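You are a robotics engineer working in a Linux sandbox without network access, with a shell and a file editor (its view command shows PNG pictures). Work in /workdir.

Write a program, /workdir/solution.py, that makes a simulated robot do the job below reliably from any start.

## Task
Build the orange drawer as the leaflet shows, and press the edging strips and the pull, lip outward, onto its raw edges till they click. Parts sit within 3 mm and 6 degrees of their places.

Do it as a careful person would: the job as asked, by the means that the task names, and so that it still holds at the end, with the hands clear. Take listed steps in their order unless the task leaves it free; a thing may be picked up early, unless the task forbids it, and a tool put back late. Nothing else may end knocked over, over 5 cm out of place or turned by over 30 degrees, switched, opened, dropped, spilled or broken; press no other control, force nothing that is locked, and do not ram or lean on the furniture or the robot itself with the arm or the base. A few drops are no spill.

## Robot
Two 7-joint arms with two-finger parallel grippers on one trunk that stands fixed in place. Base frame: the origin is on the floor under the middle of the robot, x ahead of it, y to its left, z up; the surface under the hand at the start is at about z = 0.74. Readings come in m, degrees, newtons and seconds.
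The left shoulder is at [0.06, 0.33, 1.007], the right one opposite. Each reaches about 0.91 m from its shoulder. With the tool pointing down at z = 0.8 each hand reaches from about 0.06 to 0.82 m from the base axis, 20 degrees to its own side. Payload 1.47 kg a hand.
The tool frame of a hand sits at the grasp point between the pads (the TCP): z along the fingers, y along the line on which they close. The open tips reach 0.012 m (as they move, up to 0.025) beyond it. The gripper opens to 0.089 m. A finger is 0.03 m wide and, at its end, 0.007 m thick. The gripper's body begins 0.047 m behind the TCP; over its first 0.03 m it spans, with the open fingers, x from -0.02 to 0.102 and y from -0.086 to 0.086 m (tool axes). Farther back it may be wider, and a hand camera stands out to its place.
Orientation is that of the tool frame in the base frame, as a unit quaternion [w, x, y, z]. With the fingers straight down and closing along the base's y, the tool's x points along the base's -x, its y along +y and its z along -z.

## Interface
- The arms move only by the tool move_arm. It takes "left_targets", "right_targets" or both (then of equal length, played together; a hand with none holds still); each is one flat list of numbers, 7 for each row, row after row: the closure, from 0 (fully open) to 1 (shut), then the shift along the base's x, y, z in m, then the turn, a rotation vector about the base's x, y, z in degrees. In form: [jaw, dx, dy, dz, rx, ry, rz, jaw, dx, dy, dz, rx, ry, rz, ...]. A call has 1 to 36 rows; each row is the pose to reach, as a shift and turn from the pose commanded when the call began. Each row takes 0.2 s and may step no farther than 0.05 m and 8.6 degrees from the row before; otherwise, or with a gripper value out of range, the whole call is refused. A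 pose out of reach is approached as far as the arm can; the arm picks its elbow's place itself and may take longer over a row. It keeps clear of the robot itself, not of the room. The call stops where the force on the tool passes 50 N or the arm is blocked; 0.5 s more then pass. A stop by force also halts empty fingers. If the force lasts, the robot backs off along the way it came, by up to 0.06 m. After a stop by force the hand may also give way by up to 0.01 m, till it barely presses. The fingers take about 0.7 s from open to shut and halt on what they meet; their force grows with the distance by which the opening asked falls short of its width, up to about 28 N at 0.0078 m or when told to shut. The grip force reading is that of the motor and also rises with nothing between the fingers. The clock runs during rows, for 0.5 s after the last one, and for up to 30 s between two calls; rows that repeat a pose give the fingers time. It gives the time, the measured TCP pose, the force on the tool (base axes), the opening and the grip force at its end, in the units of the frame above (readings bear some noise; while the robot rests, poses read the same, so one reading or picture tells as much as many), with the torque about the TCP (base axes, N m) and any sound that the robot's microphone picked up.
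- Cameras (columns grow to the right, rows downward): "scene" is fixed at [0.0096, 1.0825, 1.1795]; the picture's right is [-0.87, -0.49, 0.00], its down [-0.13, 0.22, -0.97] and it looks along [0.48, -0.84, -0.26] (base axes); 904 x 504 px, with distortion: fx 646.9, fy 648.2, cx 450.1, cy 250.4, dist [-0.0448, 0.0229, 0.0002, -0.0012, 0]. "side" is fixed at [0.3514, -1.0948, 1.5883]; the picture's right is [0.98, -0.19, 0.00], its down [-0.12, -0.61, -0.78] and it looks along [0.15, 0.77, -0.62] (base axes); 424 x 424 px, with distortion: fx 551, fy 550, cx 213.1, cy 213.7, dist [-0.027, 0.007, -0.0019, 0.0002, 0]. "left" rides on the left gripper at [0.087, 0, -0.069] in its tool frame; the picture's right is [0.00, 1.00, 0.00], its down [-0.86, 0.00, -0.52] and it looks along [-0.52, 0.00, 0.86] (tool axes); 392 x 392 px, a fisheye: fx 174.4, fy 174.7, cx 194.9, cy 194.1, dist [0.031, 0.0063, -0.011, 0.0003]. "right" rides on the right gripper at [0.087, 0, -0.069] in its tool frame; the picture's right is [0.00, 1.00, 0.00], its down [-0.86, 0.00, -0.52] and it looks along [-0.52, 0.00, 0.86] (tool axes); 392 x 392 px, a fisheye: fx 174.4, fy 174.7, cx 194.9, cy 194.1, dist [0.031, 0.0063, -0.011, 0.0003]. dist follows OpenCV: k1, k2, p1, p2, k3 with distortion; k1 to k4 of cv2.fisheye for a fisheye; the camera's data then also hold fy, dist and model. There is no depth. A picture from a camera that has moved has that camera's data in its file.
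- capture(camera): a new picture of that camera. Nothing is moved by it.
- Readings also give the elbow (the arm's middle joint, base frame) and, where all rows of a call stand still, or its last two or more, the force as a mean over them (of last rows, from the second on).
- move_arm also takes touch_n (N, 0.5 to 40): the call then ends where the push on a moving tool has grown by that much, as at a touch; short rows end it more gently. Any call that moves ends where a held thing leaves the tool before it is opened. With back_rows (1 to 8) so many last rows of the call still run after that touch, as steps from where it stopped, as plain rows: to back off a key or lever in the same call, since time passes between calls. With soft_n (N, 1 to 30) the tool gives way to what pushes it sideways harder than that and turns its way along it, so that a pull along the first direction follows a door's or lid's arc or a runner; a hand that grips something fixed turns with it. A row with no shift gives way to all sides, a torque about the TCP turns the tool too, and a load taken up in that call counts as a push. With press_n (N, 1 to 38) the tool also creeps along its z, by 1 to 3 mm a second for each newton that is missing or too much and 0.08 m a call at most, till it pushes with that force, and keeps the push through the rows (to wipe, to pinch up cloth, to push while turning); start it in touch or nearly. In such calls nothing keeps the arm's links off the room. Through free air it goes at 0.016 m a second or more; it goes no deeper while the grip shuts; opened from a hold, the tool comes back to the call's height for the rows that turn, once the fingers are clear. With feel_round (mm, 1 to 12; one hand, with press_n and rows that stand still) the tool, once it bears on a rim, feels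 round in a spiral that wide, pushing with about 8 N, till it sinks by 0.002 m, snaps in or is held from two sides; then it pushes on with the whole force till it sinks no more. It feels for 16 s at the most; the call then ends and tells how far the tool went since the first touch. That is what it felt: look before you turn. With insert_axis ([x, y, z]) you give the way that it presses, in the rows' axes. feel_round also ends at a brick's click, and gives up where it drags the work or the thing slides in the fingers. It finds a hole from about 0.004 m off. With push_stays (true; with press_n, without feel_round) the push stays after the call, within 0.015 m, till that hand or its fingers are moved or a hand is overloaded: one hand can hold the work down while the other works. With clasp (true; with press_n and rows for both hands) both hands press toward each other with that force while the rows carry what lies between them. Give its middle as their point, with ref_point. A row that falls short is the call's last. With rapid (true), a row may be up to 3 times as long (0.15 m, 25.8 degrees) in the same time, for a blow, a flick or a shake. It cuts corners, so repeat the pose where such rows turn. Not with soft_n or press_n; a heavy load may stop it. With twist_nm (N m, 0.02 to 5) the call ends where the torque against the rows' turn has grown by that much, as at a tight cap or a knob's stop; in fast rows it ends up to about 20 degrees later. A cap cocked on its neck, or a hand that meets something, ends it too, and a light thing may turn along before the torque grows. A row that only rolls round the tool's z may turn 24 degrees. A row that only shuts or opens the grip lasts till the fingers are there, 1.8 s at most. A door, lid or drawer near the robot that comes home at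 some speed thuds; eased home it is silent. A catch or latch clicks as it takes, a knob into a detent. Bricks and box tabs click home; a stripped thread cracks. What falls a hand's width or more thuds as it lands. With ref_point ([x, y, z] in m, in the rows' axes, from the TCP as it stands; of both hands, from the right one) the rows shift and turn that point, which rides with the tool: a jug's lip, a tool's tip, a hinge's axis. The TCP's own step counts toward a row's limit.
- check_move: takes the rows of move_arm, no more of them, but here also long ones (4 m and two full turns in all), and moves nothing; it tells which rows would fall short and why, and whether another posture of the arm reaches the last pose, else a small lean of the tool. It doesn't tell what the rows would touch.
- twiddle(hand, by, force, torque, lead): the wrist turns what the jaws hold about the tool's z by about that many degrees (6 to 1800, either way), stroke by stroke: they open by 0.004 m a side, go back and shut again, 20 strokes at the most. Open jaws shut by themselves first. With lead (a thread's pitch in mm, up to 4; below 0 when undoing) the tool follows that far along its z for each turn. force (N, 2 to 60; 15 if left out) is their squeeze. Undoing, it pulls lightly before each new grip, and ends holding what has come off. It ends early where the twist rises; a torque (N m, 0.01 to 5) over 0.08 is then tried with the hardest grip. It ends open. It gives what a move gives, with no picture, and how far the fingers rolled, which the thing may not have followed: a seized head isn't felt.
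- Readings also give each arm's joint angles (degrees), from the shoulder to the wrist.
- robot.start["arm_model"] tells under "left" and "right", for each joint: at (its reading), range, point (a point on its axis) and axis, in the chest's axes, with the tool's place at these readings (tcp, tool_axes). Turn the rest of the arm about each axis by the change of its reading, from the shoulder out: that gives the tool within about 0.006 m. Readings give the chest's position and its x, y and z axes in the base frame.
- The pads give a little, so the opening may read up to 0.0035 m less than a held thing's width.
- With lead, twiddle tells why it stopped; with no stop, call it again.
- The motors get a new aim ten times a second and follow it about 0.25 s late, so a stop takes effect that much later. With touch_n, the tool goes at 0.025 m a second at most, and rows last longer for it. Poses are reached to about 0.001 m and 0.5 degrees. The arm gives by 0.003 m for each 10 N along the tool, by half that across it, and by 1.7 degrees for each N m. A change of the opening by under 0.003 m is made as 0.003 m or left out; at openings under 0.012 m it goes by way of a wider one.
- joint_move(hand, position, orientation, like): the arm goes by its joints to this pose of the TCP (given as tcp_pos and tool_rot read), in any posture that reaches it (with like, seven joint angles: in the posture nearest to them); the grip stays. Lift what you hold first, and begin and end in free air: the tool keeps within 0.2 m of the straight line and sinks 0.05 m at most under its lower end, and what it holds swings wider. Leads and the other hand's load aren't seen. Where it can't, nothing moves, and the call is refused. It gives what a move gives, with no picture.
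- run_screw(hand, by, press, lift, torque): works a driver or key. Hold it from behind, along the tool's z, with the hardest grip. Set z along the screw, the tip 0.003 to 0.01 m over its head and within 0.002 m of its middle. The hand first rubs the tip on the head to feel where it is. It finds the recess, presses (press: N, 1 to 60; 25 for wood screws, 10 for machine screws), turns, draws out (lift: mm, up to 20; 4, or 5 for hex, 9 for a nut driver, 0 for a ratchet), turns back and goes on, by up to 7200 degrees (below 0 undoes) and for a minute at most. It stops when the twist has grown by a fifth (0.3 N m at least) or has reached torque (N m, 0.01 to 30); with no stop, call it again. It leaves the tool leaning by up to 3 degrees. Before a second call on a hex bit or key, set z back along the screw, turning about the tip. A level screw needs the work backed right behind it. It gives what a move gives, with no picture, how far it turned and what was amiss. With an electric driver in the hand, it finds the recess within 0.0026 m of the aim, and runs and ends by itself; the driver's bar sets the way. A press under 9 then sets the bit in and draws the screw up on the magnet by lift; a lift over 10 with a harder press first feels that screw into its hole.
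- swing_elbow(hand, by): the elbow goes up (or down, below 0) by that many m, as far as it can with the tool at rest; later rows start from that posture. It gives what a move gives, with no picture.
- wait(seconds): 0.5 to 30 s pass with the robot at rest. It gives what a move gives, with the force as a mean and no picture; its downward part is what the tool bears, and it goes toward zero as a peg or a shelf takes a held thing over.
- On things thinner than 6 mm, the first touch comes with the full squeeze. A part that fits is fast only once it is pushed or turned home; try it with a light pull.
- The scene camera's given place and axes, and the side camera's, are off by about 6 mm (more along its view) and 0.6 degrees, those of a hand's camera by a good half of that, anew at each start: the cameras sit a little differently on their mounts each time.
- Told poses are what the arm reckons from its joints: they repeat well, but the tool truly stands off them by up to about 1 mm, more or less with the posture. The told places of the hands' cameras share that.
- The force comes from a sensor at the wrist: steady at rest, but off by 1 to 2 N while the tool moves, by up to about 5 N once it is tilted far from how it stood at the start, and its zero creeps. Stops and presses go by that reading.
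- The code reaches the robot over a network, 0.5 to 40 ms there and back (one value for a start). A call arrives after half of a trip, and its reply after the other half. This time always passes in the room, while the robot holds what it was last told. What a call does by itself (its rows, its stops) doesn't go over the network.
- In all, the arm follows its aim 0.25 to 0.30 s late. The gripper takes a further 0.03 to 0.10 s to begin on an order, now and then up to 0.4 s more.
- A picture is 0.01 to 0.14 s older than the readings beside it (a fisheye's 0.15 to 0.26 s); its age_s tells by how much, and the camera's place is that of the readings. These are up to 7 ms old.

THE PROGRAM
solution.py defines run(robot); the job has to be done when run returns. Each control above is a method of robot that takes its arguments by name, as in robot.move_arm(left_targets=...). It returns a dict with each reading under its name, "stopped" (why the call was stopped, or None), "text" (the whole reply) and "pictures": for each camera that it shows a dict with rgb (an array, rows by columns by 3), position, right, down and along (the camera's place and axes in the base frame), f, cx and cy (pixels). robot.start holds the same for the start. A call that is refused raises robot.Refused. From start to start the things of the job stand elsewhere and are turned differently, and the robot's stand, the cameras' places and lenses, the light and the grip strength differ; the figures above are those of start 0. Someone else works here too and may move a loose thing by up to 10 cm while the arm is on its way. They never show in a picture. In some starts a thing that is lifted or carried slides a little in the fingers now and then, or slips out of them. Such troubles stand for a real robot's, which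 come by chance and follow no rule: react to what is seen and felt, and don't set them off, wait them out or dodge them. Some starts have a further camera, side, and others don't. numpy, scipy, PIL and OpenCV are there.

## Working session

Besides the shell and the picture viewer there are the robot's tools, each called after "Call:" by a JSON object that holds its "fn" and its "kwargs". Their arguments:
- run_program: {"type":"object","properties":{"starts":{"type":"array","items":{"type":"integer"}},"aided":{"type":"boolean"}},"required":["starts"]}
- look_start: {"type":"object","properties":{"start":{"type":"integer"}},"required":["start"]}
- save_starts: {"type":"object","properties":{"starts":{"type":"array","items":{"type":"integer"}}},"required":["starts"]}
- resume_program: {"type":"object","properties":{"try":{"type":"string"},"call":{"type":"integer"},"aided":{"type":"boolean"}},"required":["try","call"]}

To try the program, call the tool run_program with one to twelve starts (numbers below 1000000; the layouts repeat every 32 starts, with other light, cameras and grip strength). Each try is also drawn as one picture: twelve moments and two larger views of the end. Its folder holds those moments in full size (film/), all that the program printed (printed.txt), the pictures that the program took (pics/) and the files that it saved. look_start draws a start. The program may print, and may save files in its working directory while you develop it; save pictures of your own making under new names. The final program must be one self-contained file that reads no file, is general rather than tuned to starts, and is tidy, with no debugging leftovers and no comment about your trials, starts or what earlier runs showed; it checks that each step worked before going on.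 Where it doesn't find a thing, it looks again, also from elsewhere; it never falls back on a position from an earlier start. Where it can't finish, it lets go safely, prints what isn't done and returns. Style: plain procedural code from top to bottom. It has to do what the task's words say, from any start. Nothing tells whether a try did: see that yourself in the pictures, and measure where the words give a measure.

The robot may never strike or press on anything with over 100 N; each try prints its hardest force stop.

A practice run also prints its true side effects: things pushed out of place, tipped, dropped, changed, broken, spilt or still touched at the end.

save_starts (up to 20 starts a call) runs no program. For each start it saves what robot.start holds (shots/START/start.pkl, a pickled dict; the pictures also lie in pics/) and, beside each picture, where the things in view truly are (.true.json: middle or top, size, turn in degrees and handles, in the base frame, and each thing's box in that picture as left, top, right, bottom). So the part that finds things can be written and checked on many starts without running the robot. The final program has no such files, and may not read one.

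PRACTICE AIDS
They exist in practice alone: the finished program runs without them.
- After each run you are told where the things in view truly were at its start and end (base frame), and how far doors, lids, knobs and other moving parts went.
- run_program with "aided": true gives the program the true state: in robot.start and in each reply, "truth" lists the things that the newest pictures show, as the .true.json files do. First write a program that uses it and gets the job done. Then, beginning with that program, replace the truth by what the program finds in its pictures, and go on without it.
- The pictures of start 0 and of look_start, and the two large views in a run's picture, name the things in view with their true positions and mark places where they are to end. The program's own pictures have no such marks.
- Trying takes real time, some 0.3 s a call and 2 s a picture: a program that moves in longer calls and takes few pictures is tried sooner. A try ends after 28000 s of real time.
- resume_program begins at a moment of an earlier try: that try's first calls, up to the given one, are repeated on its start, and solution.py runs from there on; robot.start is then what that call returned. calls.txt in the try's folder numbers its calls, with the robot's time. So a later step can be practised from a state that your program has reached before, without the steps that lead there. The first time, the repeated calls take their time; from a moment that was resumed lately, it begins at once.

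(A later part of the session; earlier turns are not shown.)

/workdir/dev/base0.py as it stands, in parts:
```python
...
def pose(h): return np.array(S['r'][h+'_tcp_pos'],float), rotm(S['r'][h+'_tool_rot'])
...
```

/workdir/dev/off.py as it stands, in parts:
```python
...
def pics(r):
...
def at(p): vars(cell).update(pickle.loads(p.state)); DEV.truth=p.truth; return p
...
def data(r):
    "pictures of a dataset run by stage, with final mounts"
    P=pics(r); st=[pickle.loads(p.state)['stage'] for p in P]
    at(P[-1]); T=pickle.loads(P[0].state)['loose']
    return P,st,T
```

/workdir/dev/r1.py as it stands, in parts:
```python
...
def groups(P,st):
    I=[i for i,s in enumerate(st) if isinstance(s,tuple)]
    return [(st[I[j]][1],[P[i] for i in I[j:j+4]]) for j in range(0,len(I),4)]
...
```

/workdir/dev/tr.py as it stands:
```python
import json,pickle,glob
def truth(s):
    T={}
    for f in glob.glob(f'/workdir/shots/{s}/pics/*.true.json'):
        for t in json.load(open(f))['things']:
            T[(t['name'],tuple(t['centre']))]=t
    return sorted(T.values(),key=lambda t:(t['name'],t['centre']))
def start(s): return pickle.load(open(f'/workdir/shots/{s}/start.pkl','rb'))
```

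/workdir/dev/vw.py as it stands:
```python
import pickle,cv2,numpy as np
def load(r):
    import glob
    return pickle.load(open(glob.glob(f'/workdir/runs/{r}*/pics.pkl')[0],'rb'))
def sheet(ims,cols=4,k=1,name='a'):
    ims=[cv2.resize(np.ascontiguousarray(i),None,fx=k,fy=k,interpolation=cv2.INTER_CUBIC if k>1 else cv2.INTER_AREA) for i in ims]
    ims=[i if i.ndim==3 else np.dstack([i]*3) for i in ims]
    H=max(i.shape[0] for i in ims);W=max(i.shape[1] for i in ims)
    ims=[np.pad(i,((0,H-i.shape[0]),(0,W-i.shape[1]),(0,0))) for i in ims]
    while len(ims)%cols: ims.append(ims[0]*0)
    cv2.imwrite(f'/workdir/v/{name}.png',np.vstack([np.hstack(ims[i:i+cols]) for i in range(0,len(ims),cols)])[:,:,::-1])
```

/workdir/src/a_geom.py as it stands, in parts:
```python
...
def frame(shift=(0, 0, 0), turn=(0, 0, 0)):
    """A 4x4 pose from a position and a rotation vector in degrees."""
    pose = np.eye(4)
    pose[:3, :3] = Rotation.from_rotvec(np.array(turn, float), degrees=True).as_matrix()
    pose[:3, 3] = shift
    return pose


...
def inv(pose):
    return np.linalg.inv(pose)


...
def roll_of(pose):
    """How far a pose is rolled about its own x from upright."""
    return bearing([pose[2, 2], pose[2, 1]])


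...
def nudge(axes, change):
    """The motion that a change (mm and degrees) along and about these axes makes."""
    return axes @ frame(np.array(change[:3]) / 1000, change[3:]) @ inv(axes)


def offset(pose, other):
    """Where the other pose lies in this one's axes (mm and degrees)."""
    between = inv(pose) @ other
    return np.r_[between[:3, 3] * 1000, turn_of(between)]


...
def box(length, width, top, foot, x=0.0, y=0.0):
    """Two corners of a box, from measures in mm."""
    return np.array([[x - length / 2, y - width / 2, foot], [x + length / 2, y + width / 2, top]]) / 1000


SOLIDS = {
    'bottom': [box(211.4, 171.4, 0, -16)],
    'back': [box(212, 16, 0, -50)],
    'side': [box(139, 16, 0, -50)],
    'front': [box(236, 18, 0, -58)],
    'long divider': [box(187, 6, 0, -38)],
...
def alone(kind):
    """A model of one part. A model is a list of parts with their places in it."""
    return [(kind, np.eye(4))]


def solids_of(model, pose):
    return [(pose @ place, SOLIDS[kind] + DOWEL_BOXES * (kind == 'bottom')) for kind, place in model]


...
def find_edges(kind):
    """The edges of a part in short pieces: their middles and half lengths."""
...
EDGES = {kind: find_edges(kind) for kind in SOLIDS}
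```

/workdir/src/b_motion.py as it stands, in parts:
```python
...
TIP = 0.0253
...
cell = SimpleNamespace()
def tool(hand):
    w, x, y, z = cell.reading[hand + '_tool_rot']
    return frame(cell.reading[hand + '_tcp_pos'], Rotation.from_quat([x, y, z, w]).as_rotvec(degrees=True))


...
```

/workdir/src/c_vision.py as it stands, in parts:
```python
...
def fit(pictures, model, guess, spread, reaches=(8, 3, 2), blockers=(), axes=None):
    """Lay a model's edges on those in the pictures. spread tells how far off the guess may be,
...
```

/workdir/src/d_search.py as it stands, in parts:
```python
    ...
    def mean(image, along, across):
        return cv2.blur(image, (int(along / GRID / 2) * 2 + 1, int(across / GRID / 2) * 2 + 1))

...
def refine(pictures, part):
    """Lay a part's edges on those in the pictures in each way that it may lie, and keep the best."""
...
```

View /workdir/v/a.png

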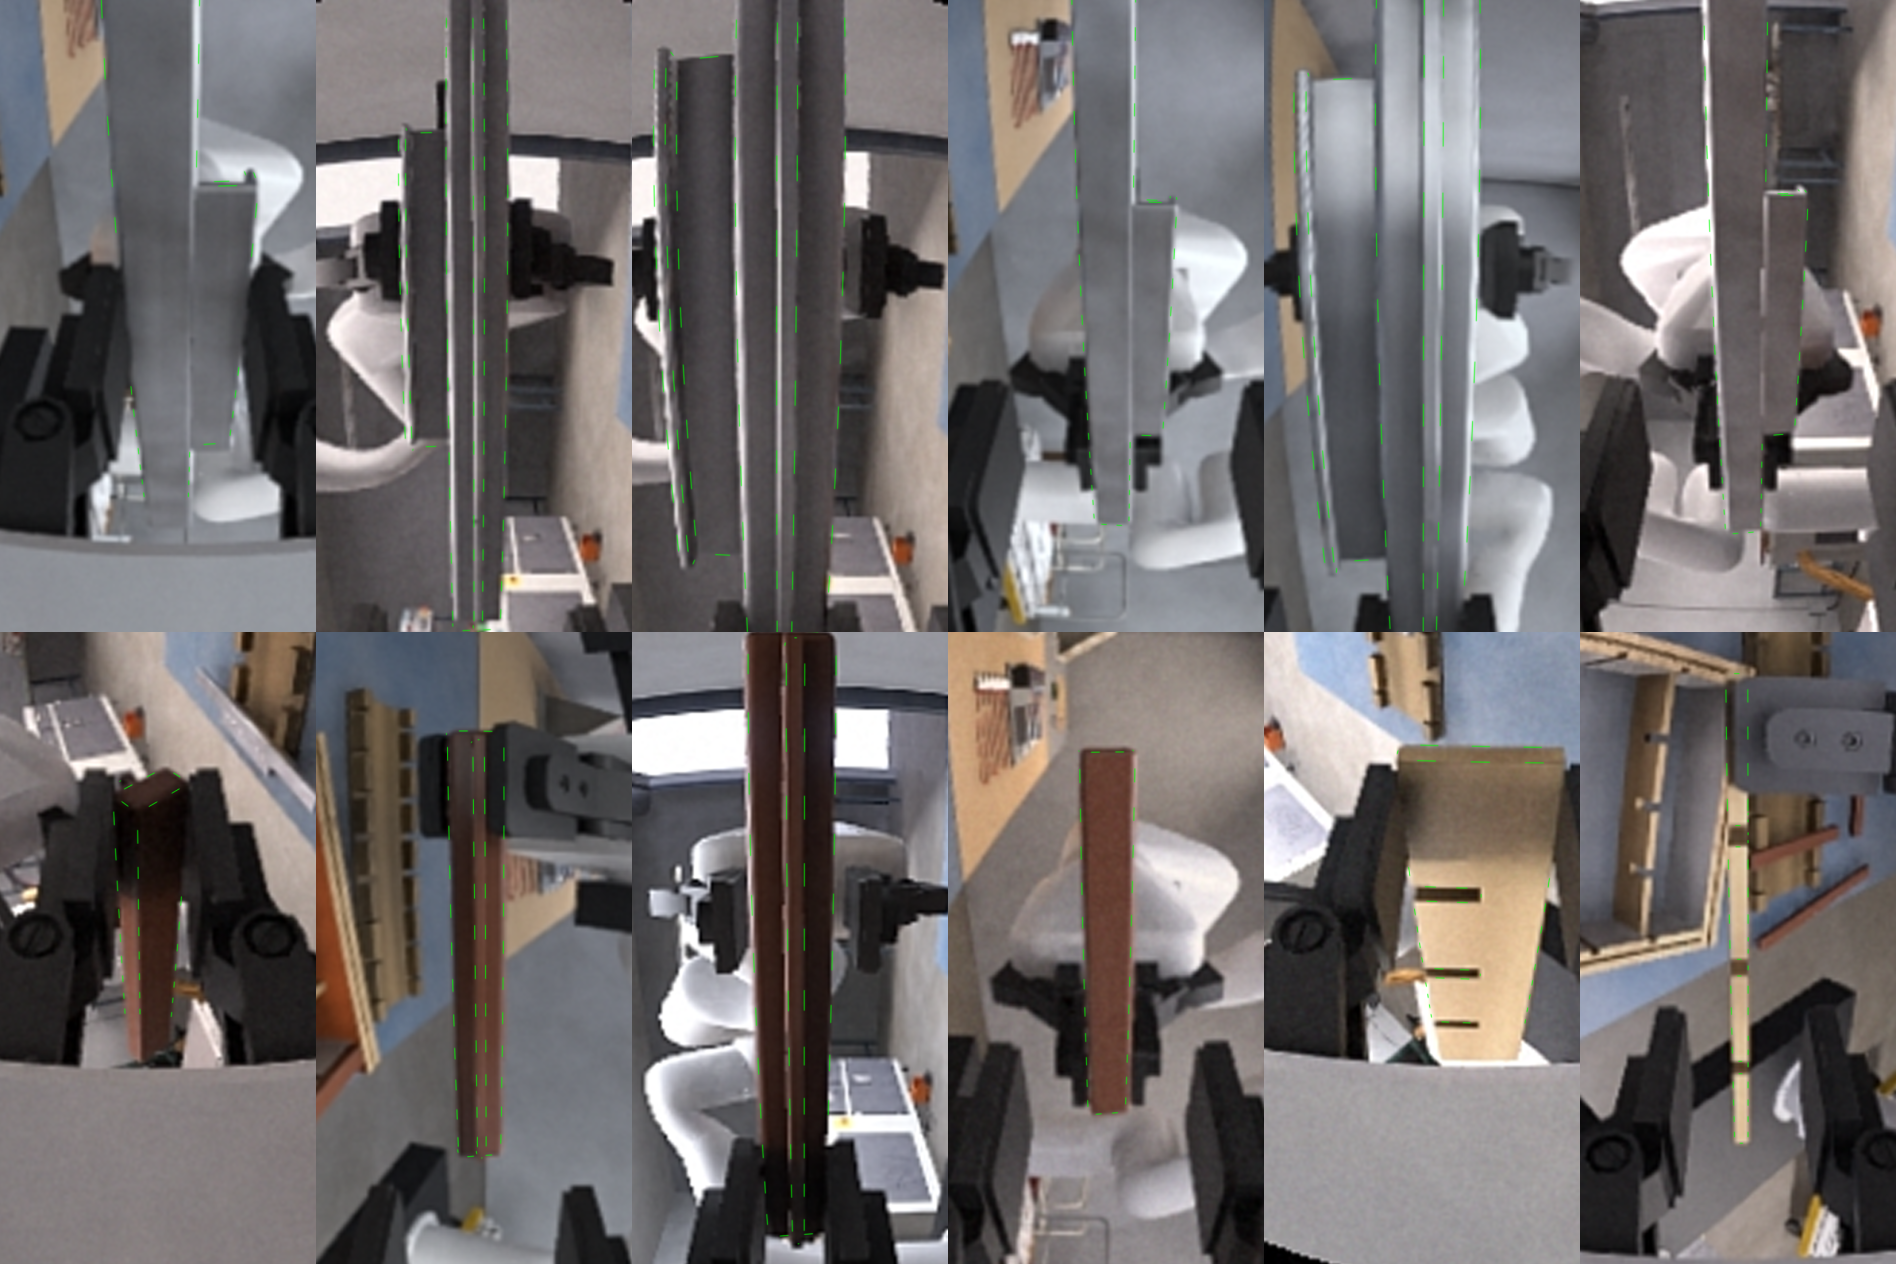

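```bash
cd /workdir/dev; cat > h1.py <<'E'
import off
from off import *
sets=[]
for r,I in (('012_start0',(178,207,236)),('012_start5',(114,)),('012_start6',(133,))):
    P=pics(r)
    for i in I:
        at(P[i+1]); q=[q for q in cell.loose if q.kind=='pull'][0]; sets.append((P[i-4:i+2],q.pose,cell.mount))
for s in (7,25,4):
    from r1 import groups
    P,st,T=data(f'009_start{s}'); q,V=[g for g in groups(P,st) if g[0].kind=='pull'][0]; q.fallen=False; cell.loose=[]; refine(V,q); sets.append((V,q.pose,cell.mount))
def trial(top,thick,foot,out,gap=0):
    SOLIDS['pull'][2:]=[box(100,out-8.8,top,top-thick,y=-(out+8.8)/2),box(100,2,top-thick,foot,y=-out+1)]; EDGES['pull']=find_edges('pull'); R=[]
    for V,T,m in sets:
        cell.mount=m; s=fit(V,alone('pull'),T,(1,1,1,2,1,1),(3,2,2)); R.append((s.score,roll_of(s.pose)))
    R=np.array(R); print(top,thick,foot,out,R[:,0].mean().round(3),R[:,0],R[:,1].round())
for a in ((0,2,-9,22.2),(-.3,2,-9,22.2),(-1,2,-9,22.2),(-2,2,-9,22.2),(-.3,2,-10,22.2),(-.3,2,-8,22.2),(-.3,2,-9,21.7),(-.3,2,-9,22.7),(0.5,2,-9,22.2),(1,2,-9,22.2),(2,2.1,-9,22.2)): trial(*a)
E
python3 h1.py; python3 -c "
from tr import *
print([t for t in truth(0) if 'pull' in t['name'] or 'long edg' in t['name']])"
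```

```text
0 2 -9 22.2 0.701 [0.7  0.65 0.68 0.71 0.76 0.68 0.7  0.74] [ -1. 174.  15.  -2. -29. -47. -46.  16.]
-0.3 2 -9 22.2 0.681 [0.7  0.65 0.63 0.69 0.74 0.66 0.68 0.7 ] [ -1. 175.  14.  -2. -29. -47. -46.  16.]
-1 2 -9 22.2 0.686 [0.7  0.65 0.64 0.69 0.75 0.67 0.67 0.71] [ -2. 174.  13.  -3. -29. -47. -47.  15.]
-2 2 -9 22.2 0.682 [0.7  0.65 0.64 0.7  0.73 0.66 0.68 0.7 ] [ -4. 174.  11.  -5. -30. -47. -46.  13.]
-0.3 2 -10 22.2 0.678 [0.69 0.66 0.63 0.68 0.73 0.66 0.67 0.7 ] [ -1. 173.  14.  -2. -30. -48. -47.  16.]
-0.3 2 -8 22.2 0.684 [0.71 0.64 0.63 0.7  0.75 0.68 0.67 0.7 ] [ -1. 175.  14.  -2. -26. -46. -45.  16.]
-0.3 2 -9 21.7 0.688 [0.73 0.64 0.62 0.71 0.74 0.67 0.68 0.71] [ -1. 175.  13.  -2. -29. -47. -46.  15.]
-0.3 2 -9 22.7 0.672 [0.67 0.65 0.64 0.66 0.73 0.66 0.67 0.68] [ -1. 174.  15.  -3. -29. -47. -46.  17.]
0.5 2 -9 22.2 0.681 [0.7  0.65 0.65 0.69 0.74 0.67 0.69 0.68] [  0. 174.  16.  -1. -28. -47. -45.  17.]
1 2 -9 22.2 0.677 [0.69 0.65 0.64 0.68 0.73 0.67 0.68 0.67] [  2. 174.  16.   0. -28. -46. -44.  18.]
2 2.1 -9 22.2 0.662 [0.69 0.64 0.63 0.67 0.71 0.65 0.66 0.64] [  3. 173.  18.   2. -28. -47. -45.  20.]
[{'name': 'edge pull strip', 'centre': [0.459, 0.265, 0.761], 'size': [0.236, 0.031, 0.015], 'yaw': -90.0, 'tilt': 0, 'foot_top_z': [0.754, 0.769], 'box': [243, 144, 344, 169]}, {'name': 'long edging strip', 'centre': [0.543, -0.315, 0.761], 'size': [0.212, 0.016, 0.015], 'yaw': -90.0, 'tilt': 0, 'foot_top_z': [0.754, 0.769], 'box': [22, 190, 77, 198]}]
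```

```bash
cd /workdir/dev; cat > h2.py <<'E'
import off
from off import *
rows=[]
for r in sorted(glob.glob('../runs/012*')+glob.glob('../runs/008*'))[int(sys.argv[1])::2]:
    P=pics(r.split('/')[-1]); last=None
    for i,p in enumerate(P):
        at(p); part=cell.held[p.hand]
        if not part or p.tool[2,2]>-.9: last=None; continue
        if last: continue
        last=1; axes=p.tool@frame((0,0,TIP-.01)); B=solids_of(cell.built,cell.drawer); E=p.tool@part.grip; F=[]
        for ch in [(0,0,0,0,0,0)]+[(0,0,d,0,s,0) for d in range(-5,25,5) for s in range(-15,16,5)]:
            s=fit([p],alone(part.kind),nudge(axes,ch)@E,(2,.7,1,.1,1,.4),(12,3,2),B,axes); F.append((s.score,s.ends,offset(axes,s.pose@inv(E)@axes)))
        alt=max([f for f in F if abs(f[2][2]-F[0][2][2])>2 or abs(f[2][4]-F[0][2][4])>2],key=lambda f:f[0])
        rows.append((r[8:11]+r[-2:],i,part.kind,F[0],alt))
pickle.dump(rows,open(f'/tmp/h{sys.argv[1]}.pkl','wb'))
E
export OMP_NUM_THREADS=1 OPENBLAS_NUM_THREADS=1; (python3 h2.py 0 & python3 h2.py 1; wait); python3 -c "
import pickle,numpy as np
np.set_printoptions(precision=2,suppress=True,linewidth=200)
R=pickle.load(open('/tmp/h0.pkl','rb'))+pickle.load(open('/tmp/h1.pkl','rb'))
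for k in sorted({r[2] for r in R}):
    S=[r for r in R if r[2]==k]; print(k,len(S),'score',np.percentile([r[3][0] for r in S],[0,10,50]),'ends',np.percentile([r[3][1] for r in S],[0,10,50]),'med',np.median([r[3][2] for r in S],0)[[0,1,2,4]],'iqr',np.subtract(*np.percentile([r[3][2] for r in S],[84,16],axis=0))[[0,1,2,4]]/2)
for r in R:
    if r[4][0]>r[3][0]-.01: print(r[:3],'%.2f %.2f'%r[3][:2],r[3][2][[0,2,4]].round(1),'alt %.2f %.2f'%r[4][:2],r[4][2][[0,2,4]].round(1))
"
```

```text
back 18 score [0.8  0.83 0.85] ends [0.73 0.73 0.75] med [-0.16  0.31 -0.21 -0.18] iqr [0.58 0.28 0.48 0.36]
front 12 score [0.74 0.83 0.88] ends [0.02 0.74 0.76] med [-0.05  0.4  -0.2  -0.01] iqr [0.35 0.48 0.77 0.31]
long divider 24 score [0.19 0.69 0.78] ends [0.01 0.23 0.57] med [-0.53  0.49 -0.33 -0.24] iqr [0.7  0.36 0.46 0.33]
long strip 8 score [0.73 0.76 0.81] ends [0.45 0.65 0.81] med [-0.18  0.37 -1.01  0.2 ] iqr [0.43 0.2  0.72 0.32]
pull 16 score [0.52 0.53 0.61] ends [0.56 0.62 0.77] med [-0.37  0.19  1.01 -0.62] iqr [1.38 0.55 0.89 0.89]
short divider 24 score [0.68 0.75 0.78] ends [0.73 0.79 0.82] med [-0.36  0.37 -0.39 -0.15] iqr [0.31 0.41 0.55 0.42]
short strip 16 score [0.6  0.68 0.78] ends [0.61 0.73 0.81] med [-1.24  0.46 -0.4   0.6 ] iqr [0.91 0.31 0.5  0.21]
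side 32 score [0.45 0.74 0.8 ] ends [0.25 0.55 0.75] med [-0.08  0.33 -0.15 -0.03] iqr [0.47 0.31 0.5  0.24]
('00815', 36, 'long divider') 0.20 0.01 [ 0.1 -0.3  0.1] alt 0.27 0.01 [ 0.7 20.1  0. ]
('01210', 68, 'long divider') 0.66 0.37 [ 0.2  2.  -1.2] alt 0.71 0.37 [-1.3  8.6 -5. ]
('012t5', 60, 'short divider') 0.79 0.82 [-0.1  0.2  0.2] alt 0.81 0.83 [-0.9  4.7  0.4]
('012t5', 63, 'short divider') 0.78 0.82 [ 0.1  0.1 -0.5] alt 0.80 0.84 [ -1.6  -5.  -10.8]
('012t5', 66, 'short divider') 0.76 0.79 [-1.2 -0.2  0.2] alt 0.76 0.82 [-0.5 -4.3 -0.3]
('00814', 13, 'back') 0.85 0.74 [-0.3 -1.  -0.2] alt 0.85 0.74 [-0.4 -3.  -1.9]
('00814', 55, 'long strip') 0.73 0.84 [-0.5 -1.3  0.3] alt 0.75 0.77 [-0.5 -3.5 -0.8]
('00814', 60, 'short strip') 0.62 0.69 [-2.3 -0.7  0.5] alt 0.63 0.42 [-2.3  6.1 10.6]
('00814', 66, 'short strip') 0.60 0.61 [-1.2 -0.6  0.5] alt 0.65 0.44 [-1.5  9.  10.3]
('00816', 25, 'side') 0.45 0.46 [-1.2  3.7  0.5] alt 0.80 0.73 [-0.5 13.5 -0.3]
('00816', 46, 'long divider') 0.19 0.63 [-0.7 -0.1  0.1] alt 0.33 0.87 [-0.6 -0.   4.2]
('008t2', 44, 'short divider') 0.68 0.76 [-0.6 -1.3 -0.9] alt 0.69 0.77 [-1.1  4.5  0.6]
('008t2', 53, 'short divider') 0.71 0.73 [-0.9  0.1 -0.6] alt 0.71 0.72 [-0.9 -4.1 -3.3]
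('008t2', 72, 'pull') 0.67 0.79 [-0.5 -0.5 -0.7] alt 0.70 0.15 [-4.   3.6 -4. ]
('012t0', 50, 'side') 0.62 0.25 [-0.4 -0.6 -0.7] alt 0.68 0.74 [  3.4  -5.2 -10.1]
('012t0', 111, 'front') 0.83 0.02 [ 0.2 -1.1 -0.6] alt 0.83 0.01 [-0.  -3.5 -2.6]
('012t0', 137, 'long strip') 0.78 0.77 [-0.1 -1.8 -0.3] alt 0.78 0.78 [0.2 4.2 0.2]
('012t0', 180, 'pull') 0.58 0.78 [-0.5  1.2 -0.8] alt 0.62 0.78 [ 1.5  9.3 -1.9]
('012t0', 189, 'pull') 0.57 0.77 [-2.4  1.7  1.6] alt 0.66 0.78 [-0.1  6.9 -1.8]
('012t0', 198, 'pull') 0.59 0.78 [ 1.4  2.5 -1.1] alt 0.61 0.78 [ 3.3  5.5 -3.5]
('012t0', 213, 'pull') 0.52 0.56 [-0.6  0.5 -0.5] alt 0.68 0.76 [-0.3  8.9  0.1]
('012t0', 222, 'pull') 0.53 0.77 [-0.2  0.5 -1.8] alt 0.70 0.76 [ 3.3  6.  -5.1]
('012t0', 231, 'pull') 0.52 0.61 [-0.3  0.1 -0.1] alt 0.71 0.79 [ 3.2  9.4 -4. ]
('012t0', 246, 'pull') 0.69 0.77 [-1.8  2.1  1.8] alt 0.69 0.78 [-2.   4.2  3.5]
('012t0', 255, 'pull') 0.63 0.77 [ 2.7  2.3 -1.1] alt 0.68 0.78 [ 2.9  4.4 -0.6]
('012t0', 278, 'pull') 0.55 0.77 [-0.7  0.9 -0.3] alt 0.67 0.00 [-4.9  6.6 -3.8]
('012t0', 287, 'pull') 0.58 0.78 [ 0.2  1.1 -0. ] alt 0.65 0.78 [ 2.7  5.  -3.6]
('012t4', 68, 'back') 0.84 0.75 [ 0.3 -0.3 -1. ] alt 0.84 0.75 [ 0.2 -2.6 -2.9]
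('012t6', 39, 'back') 0.83 0.76 [-1.5  4.2 -2.1] alt 0.87 0.76 [-0.9  8.3  0.3]
('012t6', 55, 'front') 0.83 0.75 [-0.7  3.6  0.3] alt 0.86 0.75 [-0.1  6.9  2.9]
('012t6', 135, 'pull') 0.66 0.78 [-1.7  0.2  0.3] alt 0.71 0.77 [-0.4  3.3 -1.9]
```

```bash
cd /workdir && ls && cat mk.sh && wc -l src/*.py && cat src/a_geom.py src/b_motion.py
```

```text
dev
lg.sh
mk.sh
pics
runs
shots
sm.sh
solution.py
src
start0
v
#!/bin/bash
# dev build
cd /workdir; for f in src/[a-y]_*.py "$@" src/z_dev.py; do cat $f; echo; echo; done > solution.py; python3 -c "exec(open('solution.py').read())"; python3 -m pyflakes solution.py 2>/dev/null | grep -v -e 'redefinition' | head
  184 src/a_geom.py
  216 src/b_motion.py
  202 src/c_vision.py
  210 src/d_search.py
  247 src/e_grip.py
  260 src/f_build.py
   51 src/z_dev.py
 1370 total
from itertools import product
from types import SimpleNamespace

import cv2
import numpy as np
from scipy.spatial.transform import Rotation

# ---------------------------------------------------------------- frames

def frame(shift=(0, 0, 0), turn=(0, 0, 0)):
    """A 4x4 pose from a position and a rotation vector in degrees."""
    pose = np.eye(4)
    pose[:3, :3] = Rotation.from_rotvec(np.array(turn, float), degrees=True).as_matrix()
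    pose[:3, 3] = shift
    return pose


def flat(x, y, z, yaw):
    return frame((x, y, z), (0, 0, yaw))


def inv(pose):
    return np.linalg.inv(pose)


def apply(pose, points):
    return np.asarray(points) @ pose[:3, :3].T + pose[:3, 3]


def turn_of(pose):
    return Rotation.from_matrix(pose[:3, :3]).as_rotvec(degrees=True)


def unit(vectors):
    return vectors / (np.linalg.norm(vectors, axis=-1, keepdims=True) + 1e-12)


def wrap(degrees):
    return (degrees + 180) % 360 - 180


def bearing(vector):
    return np.degrees(np.arctan2(vector[1], vector[0]))


def level(pose):
    """The upright frame with this pose's origin and heading."""
    return flat(*pose[:3, 3], bearing(pose[:3, 0]))


def rolled(degrees):
    return frame(turn=(degrees, 0, 0))


def roll_of(pose):
    """How far a pose is rolled about its own x from upright."""
    return bearing([pose[2, 2], pose[2, 1]])


def raised(pose, height):
    return frame((0, 0, height)) @ pose


def nudge(axes, change):
    """The motion that a change (mm and degrees) along and about these axes makes."""
    return axes @ frame(np.array(change[:3]) / 1000, change[3:]) @ inv(axes)


def offset(pose, other):
    """Where the other pose lies in this one's axes (mm and degrees)."""
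    between = inv(pose) @ other
    return np.r_[between[:3, 3] * 1000, turn_of(between)]


# ---------------------------------------------------------------- the kit
# A part's frame lies in the middle of its top: x along it, y across, z up.

def box(length, width, top, foot, x=0.0, y=0.0):
    """Two corners of a box, from measures in mm."""
    return np.array([[x - length / 2, y - width / 2, foot], [x + length / 2, y + width / 2, top]]) / 1000


SOLIDS = {
    'bottom': [box(211.4, 171.4, 0, -16)],
    'back': [box(212, 16, 0, -50)],
    'side': [box(139, 16, 0, -50)],
    'front': [box(236, 18, 0, -58)],
    'long divider': [box(187, 6, 0, -38)],
    'short divider': [box(138.6, 6, 0, -38)],
    'long strip': [box(211.4, 15.4, 0, -8), box(203.4, 3, -8, -15)],
    'short strip': [box(138.4, 15.4, 0, -8), box(130.4, 3, -8, -15)],
    'pull': [box(235.6, 17.6, 0, -8), box(227.6, 3, -8, -15), box(100, 13.4, 0, -2, y=-15.5),
             box(100, 2, -2, -9, y=-21.2)],
}
GROOVE = box(300, 3.6, 0, -8)
CUTS = {
    'bottom': [box(50, 14.4, 0, -0.2, y=-78)],
    'back': [GROOVE],
    'side': [GROOVE] + [box(6.7, 4, 0, -50, x, -6) for x in (-23.3, 23.3)],
    'front': [GROOVE],
    'long divider': [box(6.7, 6, 0, -19.5, x) for x in (-46, 0, 46)],
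    'short divider': [box(6.7, 6, -18.5, -38, x) for x in (-23.3, 23.3)],
}
DOWELS = np.array([[-50, 78, 0], [50, 78, 0], [-75, -79, 0], [75, -79, 0],
                   [-98, -50, 0], [-98, 50, 0], [98, -50, 0], [98, 50, 0]]) / 1000
DOWEL_RINGS = np.array([[3.85, 0.4], [3.85, 9.8], [2.8, 11]]) / 1000
DOWEL_BOXES = [box(5, 5, 10, 0, x, y) for x, y, _ in DOWELS * 1000]
SIZE = {kind: np.array([*(boxes[0][1] - boxes[0][0])[:2], -min(b[0, 2] for b in boxes)])
        for kind, boxes in SOLIDS.items()}
WALLS = ('back', 'side', 'front')
DIVIDERS = ('long divider', 'short divider')
STRIPS = ('long strip', 'short strip', 'pull')
ONE_WAY = ('side', 'pull')
TABLE = 0.74
HALF_TURN = flat(0, 0, 0, 180)

# The leaflet's steps: each part's place in the frame of the bottom, whose FRONT label lies at -y.
STEPS = [
    ('back', [flat(0, 0.078, 0.05, 0)]),
    ('side', [flat(-0.098, 0, 0.05, 90), flat(0.098, 0, 0.05, -90)]),
    ('front', [flat(0, -0.079, 0.058, 0)]),
    ('long divider', [flat(0, y, 0.038, 0) for y in (0.0233, -0.0233)]),
    ('short divider', [flat(x, 0, 0.038, 90) for x in (0, -0.046, 0.046)]),
    ('long strip', [flat(0, 0.078, 0.058, 0)]),
    ('short strip', [flat(x, 0, 0.058, 90) for x in (-0.098, 0.098)]),
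    ('pull', [flat(0, -0.079, 0.066, 0)]),
]


def alone(kind):
    """A model of one part. A model is a list of parts with their places in it."""
    return [(kind, np.eye(4))]


def solids_of(model, pose):
    return [(pose @ place, SOLIDS[kind] + DOWEL_BOXES * (kind == 'bottom')) for kind, place in model]


def corners(boxes):
    return np.array([corner for solid in boxes for corner in product(*solid.T)])


def distances(points, solids):
    """How far each point lies from the nearest of the solids."""
    nearest = np.ones(len(points))
    for pose, boxes in solids:
        local = apply(inv(pose), points)
        for low, high in boxes:
            nearest = np.minimum(nearest, np.linalg.norm(local - np.clip(local, low, high), axis=1))
    return nearest


def inside(boxes, points):
    found = np.zeros(points.shape[:-1], bool)
    for low, high in boxes:
        found |= np.all((points > low) & (points < high), axis=-1)
    return found


def find_edges(kind):
    """The edges of a part in short pieces: their middles and half lengths."""
    solids, cuts = SOLIDS[kind], CUTS.get(kind, [])
    levels = [np.unique(np.round(np.array(solids + cuts)[:, :, a], 6)) for a in range(3)]
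    middles, halves = [], []
    for a in range(3):
        along, first, second = np.roll(np.eye(3), -a, axis=0)
        around = 5e-5 * np.array([first + second, first - second, second - first, -first - second])
        between = (levels[a][1:] + levels[a][:-1]) / 2
        for b in levels[(a + 1) % 3]:
            for c in levels[(a + 2) % 3]:
                base = b * first + c * second
                probes = base + between[:, None, None] * along + around
                filled = (inside(solids, probes) & ~inside(cuts, probes)).sum(1)
                sharp = (filled == 1) | (filled == 3) & (kind in STRIPS)
                steps = np.diff(np.r_[0, sharp, 0])
                for start, end in zip(levels[a][steps > 0] + 0.001, levels[a][steps < 0] - 0.001):
                    count = int(np.ceil((end - start - 0.0005) / 0.012))
                    for i in range(count):
                        middles.append(base + (start + (i + 0.5) * (end - start) / count) * along)
                        halves.append((end - start) / count / 2 * along)
    return np.array(middles), np.array(halves)


EDGES = {kind: find_edges(kind) for kind in SOLIDS}
# ---------------------------------------------------------------- the arms

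HANDS = ('left', 'right')
OTHER = {'left': 'right', 'right': 'left'}
SIDE = {'left': 1, 'right': -1}
SHOULDER = {hand: np.array([0.06, 0.33 * SIDE[hand], 1.007]) for hand in HANDS}
CAMERA = np.array([0.087, 0, -0.069])
LENS = frame(CAMERA, (0, -31.1, 0)) @ flat(0, 0, 0, 90)
DOWN = frame(turn=(180, 0, 0))
OPEN = 0.089
TIP = 0.0253
REACH = 0.64
CLEAR_HEIGHT = TABLE + 0.1

cell = SimpleNamespace()


def tool(hand):
    w, x, y, z = cell.reading[hand + '_tool_rot']
    return frame(cell.reading[hand + '_tcp_pos'], Rotation.from_quat([x, y, z, w]).as_rotvec(degrees=True))


def opening(hand):
    return cell.reading[hand + '_grip_width']


def force(hand):
    return np.array(cell.reading[hand + '_force'])


def tip_length(width):
    """How far the finger tips stand beyond the TCP at this opening."""
    return np.interp(width, [0.032, 0.048, 0.062, 0.076, OPEN], [TIP, 0.0237, 0.0211, 0.0175, 0.0127])


def heading(pose):
    """Which way the camera's side of a hand faces, whatever the hand's lean."""
    return bearing([pose[0, 0] - pose[1, 1], pose[1, 0] + pose[0, 1]])


def stretch(hand, pose):
    """The distance from the shoulder to the wrist that a tool pose takes."""
    x, y, z = apply(inv(pose), SHOULDER[hand])
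    return np.hypot(np.hypot(x, y) - 0.076, z + 0.247)


def wrist_turn(hand, pose):
    """How far from its middle the last joint stands, roughly, at a tool pose."""
    return wrap(heading(pose) - bearing(pose[:3, 3] - SHOULDER[hand]))


def leaned(hand, pose, pivot=(0, 0, 0)):
    """The pose, leaned toward the shoulder just as far as the arm needs to reach it."""
    point = apply(pose, pivot)
    axes = flat(*point, bearing(point - SHOULDER[hand]))
    for lean in range(46):
        result = nudge(axes, [0, 0, 0, 0, -lean, 0]) @ pose
        if stretch(hand, result) <= REACH:
            break
    return result


def line(start, goal, step=0.045, spin=None):
    """Poses that lead from start to goal; spin is the turn about the vertical on the way."""
    if spin is None:
        spin = wrap(heading(goal) - heading(start))
    shift = goal[:3, 3] - start[:3, 3]
    lean = turn_of(flat(0, 0, 0, -spin) @ goal @ inv(start))
    count = int(max(np.linalg.norm(shift) / step, (abs(spin) + np.linalg.norm(lean)) / 8.2)) + 1
    poses = []
    for share in np.arange(1, count + 1) / count:
        pose = flat(0, 0, 0, spin * share) @ frame(turn=lean * share) @ start
        pose[:3, 3] = start[:3, 3] + shift * share
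        poses.append(pose)
    return poses


def as_rows(hand, start, poses):
    closure = float(np.clip(1 - cell.jaw[hand] / OPEN, 0, 1))
    return [float(value) for pose in poses
            for value in (closure, *(pose[:3, 3] - start[:3, 3]), *turn_of(pose @ inv(start)))]


def listen(reply):
    cell.clicks += any(sound in reply['text'].partition('heard:')[2] for sound in ('snap', 'click'))
    return reply


def note_aim(hand, aim, options, settled):
    """Keep track of the commanded pose, from which the next call's rows count."""
    if cell.reading['stopped'] or 'press_n' in options:
        way = unit(np.array(options.get('insert_axis', (aim - cell.aim[hand])[:3, 3])))
        aim = frame(way * (way @ (tool(hand) - aim)[:3, 3])) @ aim
    error = offset(aim, tool(hand))
    if np.linalg.norm(force(hand)) < 7 and (abs(error[:3]).max() > 2.5 or abs(error[3:]).max() > 1.5):
        aim = tool(hand)
    elif abs(error[:3]).max() > 15 or abs(error[3:]).max() > 6:
        aim = tool(hand)
    elif 'feel_round' in options:
        aim = frame((tool(hand) - aim)[:3, 3]) @ aim
    elif settled:
        aim = nudge(aim, error / 4) @ aim
    cell.aim[hand] = aim


def check_load(hand):
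    part = cell.held[hand]
    if part and (opening(hand) < 0.002 or 'left the tool' in (cell.reading['stopped'] or '')):
        cell.held[hand], cell.last_seen[part.kind] = None, tool(hand) @ part.grip
        raise RuntimeError(f'the {part.kind} slipped out of the fingers')


def follow(hand, poses, **options):
    """Run a hand through the poses. Returns whether it got through them."""
    while poses:
        start = cell.aim[hand]
        count = min(len(poses), 36)
        count = next((i for i in range(1, count) if np.linalg.norm(turn_of(poses[i] @ inv(start))) > 170), count)
        rows = {hand + '_targets': as_rows(hand, start, poses[:count])}
        cell.reading = listen(cell.robot.move_arm(**rows, **options))
        log_call(hand, options)  # DEV
        note_aim(hand, poses[count - 1], options, settled=not options and count > 4)
        check_load(hand)
        if cell.reading['stopped'] or 'out of reach' in cell.reading['text']:
            return False
        poses = poses[count:] and line(cell.aim[hand], poses[count]) + poses[count + 1:]
    return True


def move(hand, goal, step=0.045, **options):
    return follow(hand, line(cell.aim[hand], goal, step) + [goal] * (not options), **options)


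def set_jaw(hand, width):
    cell.jaw[hand] = width
    follow(hand, [cell.aim[hand]] * 3)


def turn_between(hand, start, goal):
    """The turn about the vertical that keeps the last joint inside its range."""
    joint = cell.reading[hand + '_joint angles'][6] * SIDE[hand]
    now = joint + wrap(wrist_turn(hand, start) - joint)
    swing = wrap(bearing(goal[:3, 3] - SHOULDER[hand]) - bearing(start[:3, 3] - SHOULDER[hand]))
    return wrist_turn(hand, goal) - now + swing


def aloft(hand, pose):
    """The pose, raised till the fingers and their load pass over everything on the table."""
    points = np.array(list(product((-0.015, 0.015), (-0.03, 0.03), [TIP])))
    if cell.held[hand]:
        points = np.r_[points, apply(cell.held[hand].grip, corners(SOLIDS[cell.held[hand].kind]))]
    return leaned(hand, raised(pose, max(0, CLEAR_HEIGHT - apply(pose, points)[:, 2].min())))


def route(hand, goal):
    """Poses that lead up, across and down to the goal, making wide turns well short of the leaflet."""
    start = cell.aim[hand]
    first, last = aloft(hand, start), aloft(hand, goal)
    spin = turn_between(hand, first, last)
    before, after = first.copy(), last.copy()
    if abs(spin) > 25 or np.linalg.norm(first[:2, 3] - last[:2, 3]) > 0.1:
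        for pose in (before, after):
            pose[0, 3] = min(pose[0, 3], cell.turning_x + 0.5 * max(0, pose[2, 3] - 0.88))
    poses = []
    for a, b, turn in ((start, first, None), (first, before, None), (before, after, spin), (after, last, None)):
        if not np.allclose(a, b) or turn:
            poses += line(a, b, spin=turn)
    return poses + [last]


def arrived(hand, goal):
    error = abs(offset(goal, tool(hand)))
    return error[:3].max() < 3 and error[3:].max() < 1.5


def unwind(hand, goal):
    """High over the table, bring the arm into its plain posture, with the elbow up and facing the goal."""
    way = bearing(goal[:3, 3] - SHOULDER[hand])
    near, far = (flat(*SHOULDER[hand][:2], 1.08, way) @ flat(out, 0, 0, heading(goal) - way) @ DOWN
                 for out in (0.47, 0.57))
    follow(hand, route(hand, near))
    try:
        cell.reading = cell.robot.swing_elbow(hand=hand, by=0.2)
        cell.reading = cell.robot.joint_move(
            hand=hand, position=far[:3, 3].tolist(), like=[-way * SIDE[hand], 12, 0, 85, 0, 83,
                                                           wrist_turn(hand, far) * SIDE[hand]],
            orientation=np.roll(Rotation.from_matrix(far[:3, :3]).as_quat(), 1).tolist())
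    except cell.robot.Refused as refusal:
        print('The arm keeps its posture:', refusal)
    log('UNWIND', hand, cell.reading[hand + '_joint angles'], offset(far, tool(hand)))  # DEV
    cell.aim[hand] = tool(hand)


def travel(hand, goal):
    """Take a hand over everything on the table to a place above the goal. Returns whether it got there."""
    for attempt in range(3):
        complete = follow(hand, route(hand, goal))
        if cell.reading['stopped']:
            raise RuntimeError(f'the {hand} arm was stopped on its way')
        if arrived(hand, aloft(hand, goal)):
            return True
        log('SHORT', hand, cell.reading[hand + '_joint angles'], offset(aloft(hand, goal), tool(hand)))  # DEV
        if attempt < 2 and not complete:
            unwind(hand, goal)
    return False


def back_off(hand, distance):
    move(hand, leaned(hand, cell.aim[hand] @ frame((0, 0, -distance))), 0.015)


def park(hand):
    """Take a hand out of the other's way, to its own side of the table."""
    goal = flat(0.33, 0.5 * SIDE[hand], 1.0, 20 * SIDE[hand]) @ DOWN
    if np.linalg.norm(tool(hand)[:3, 3] - goal[:3, 3]) > 0.01:
        travel(hand, goal)
```

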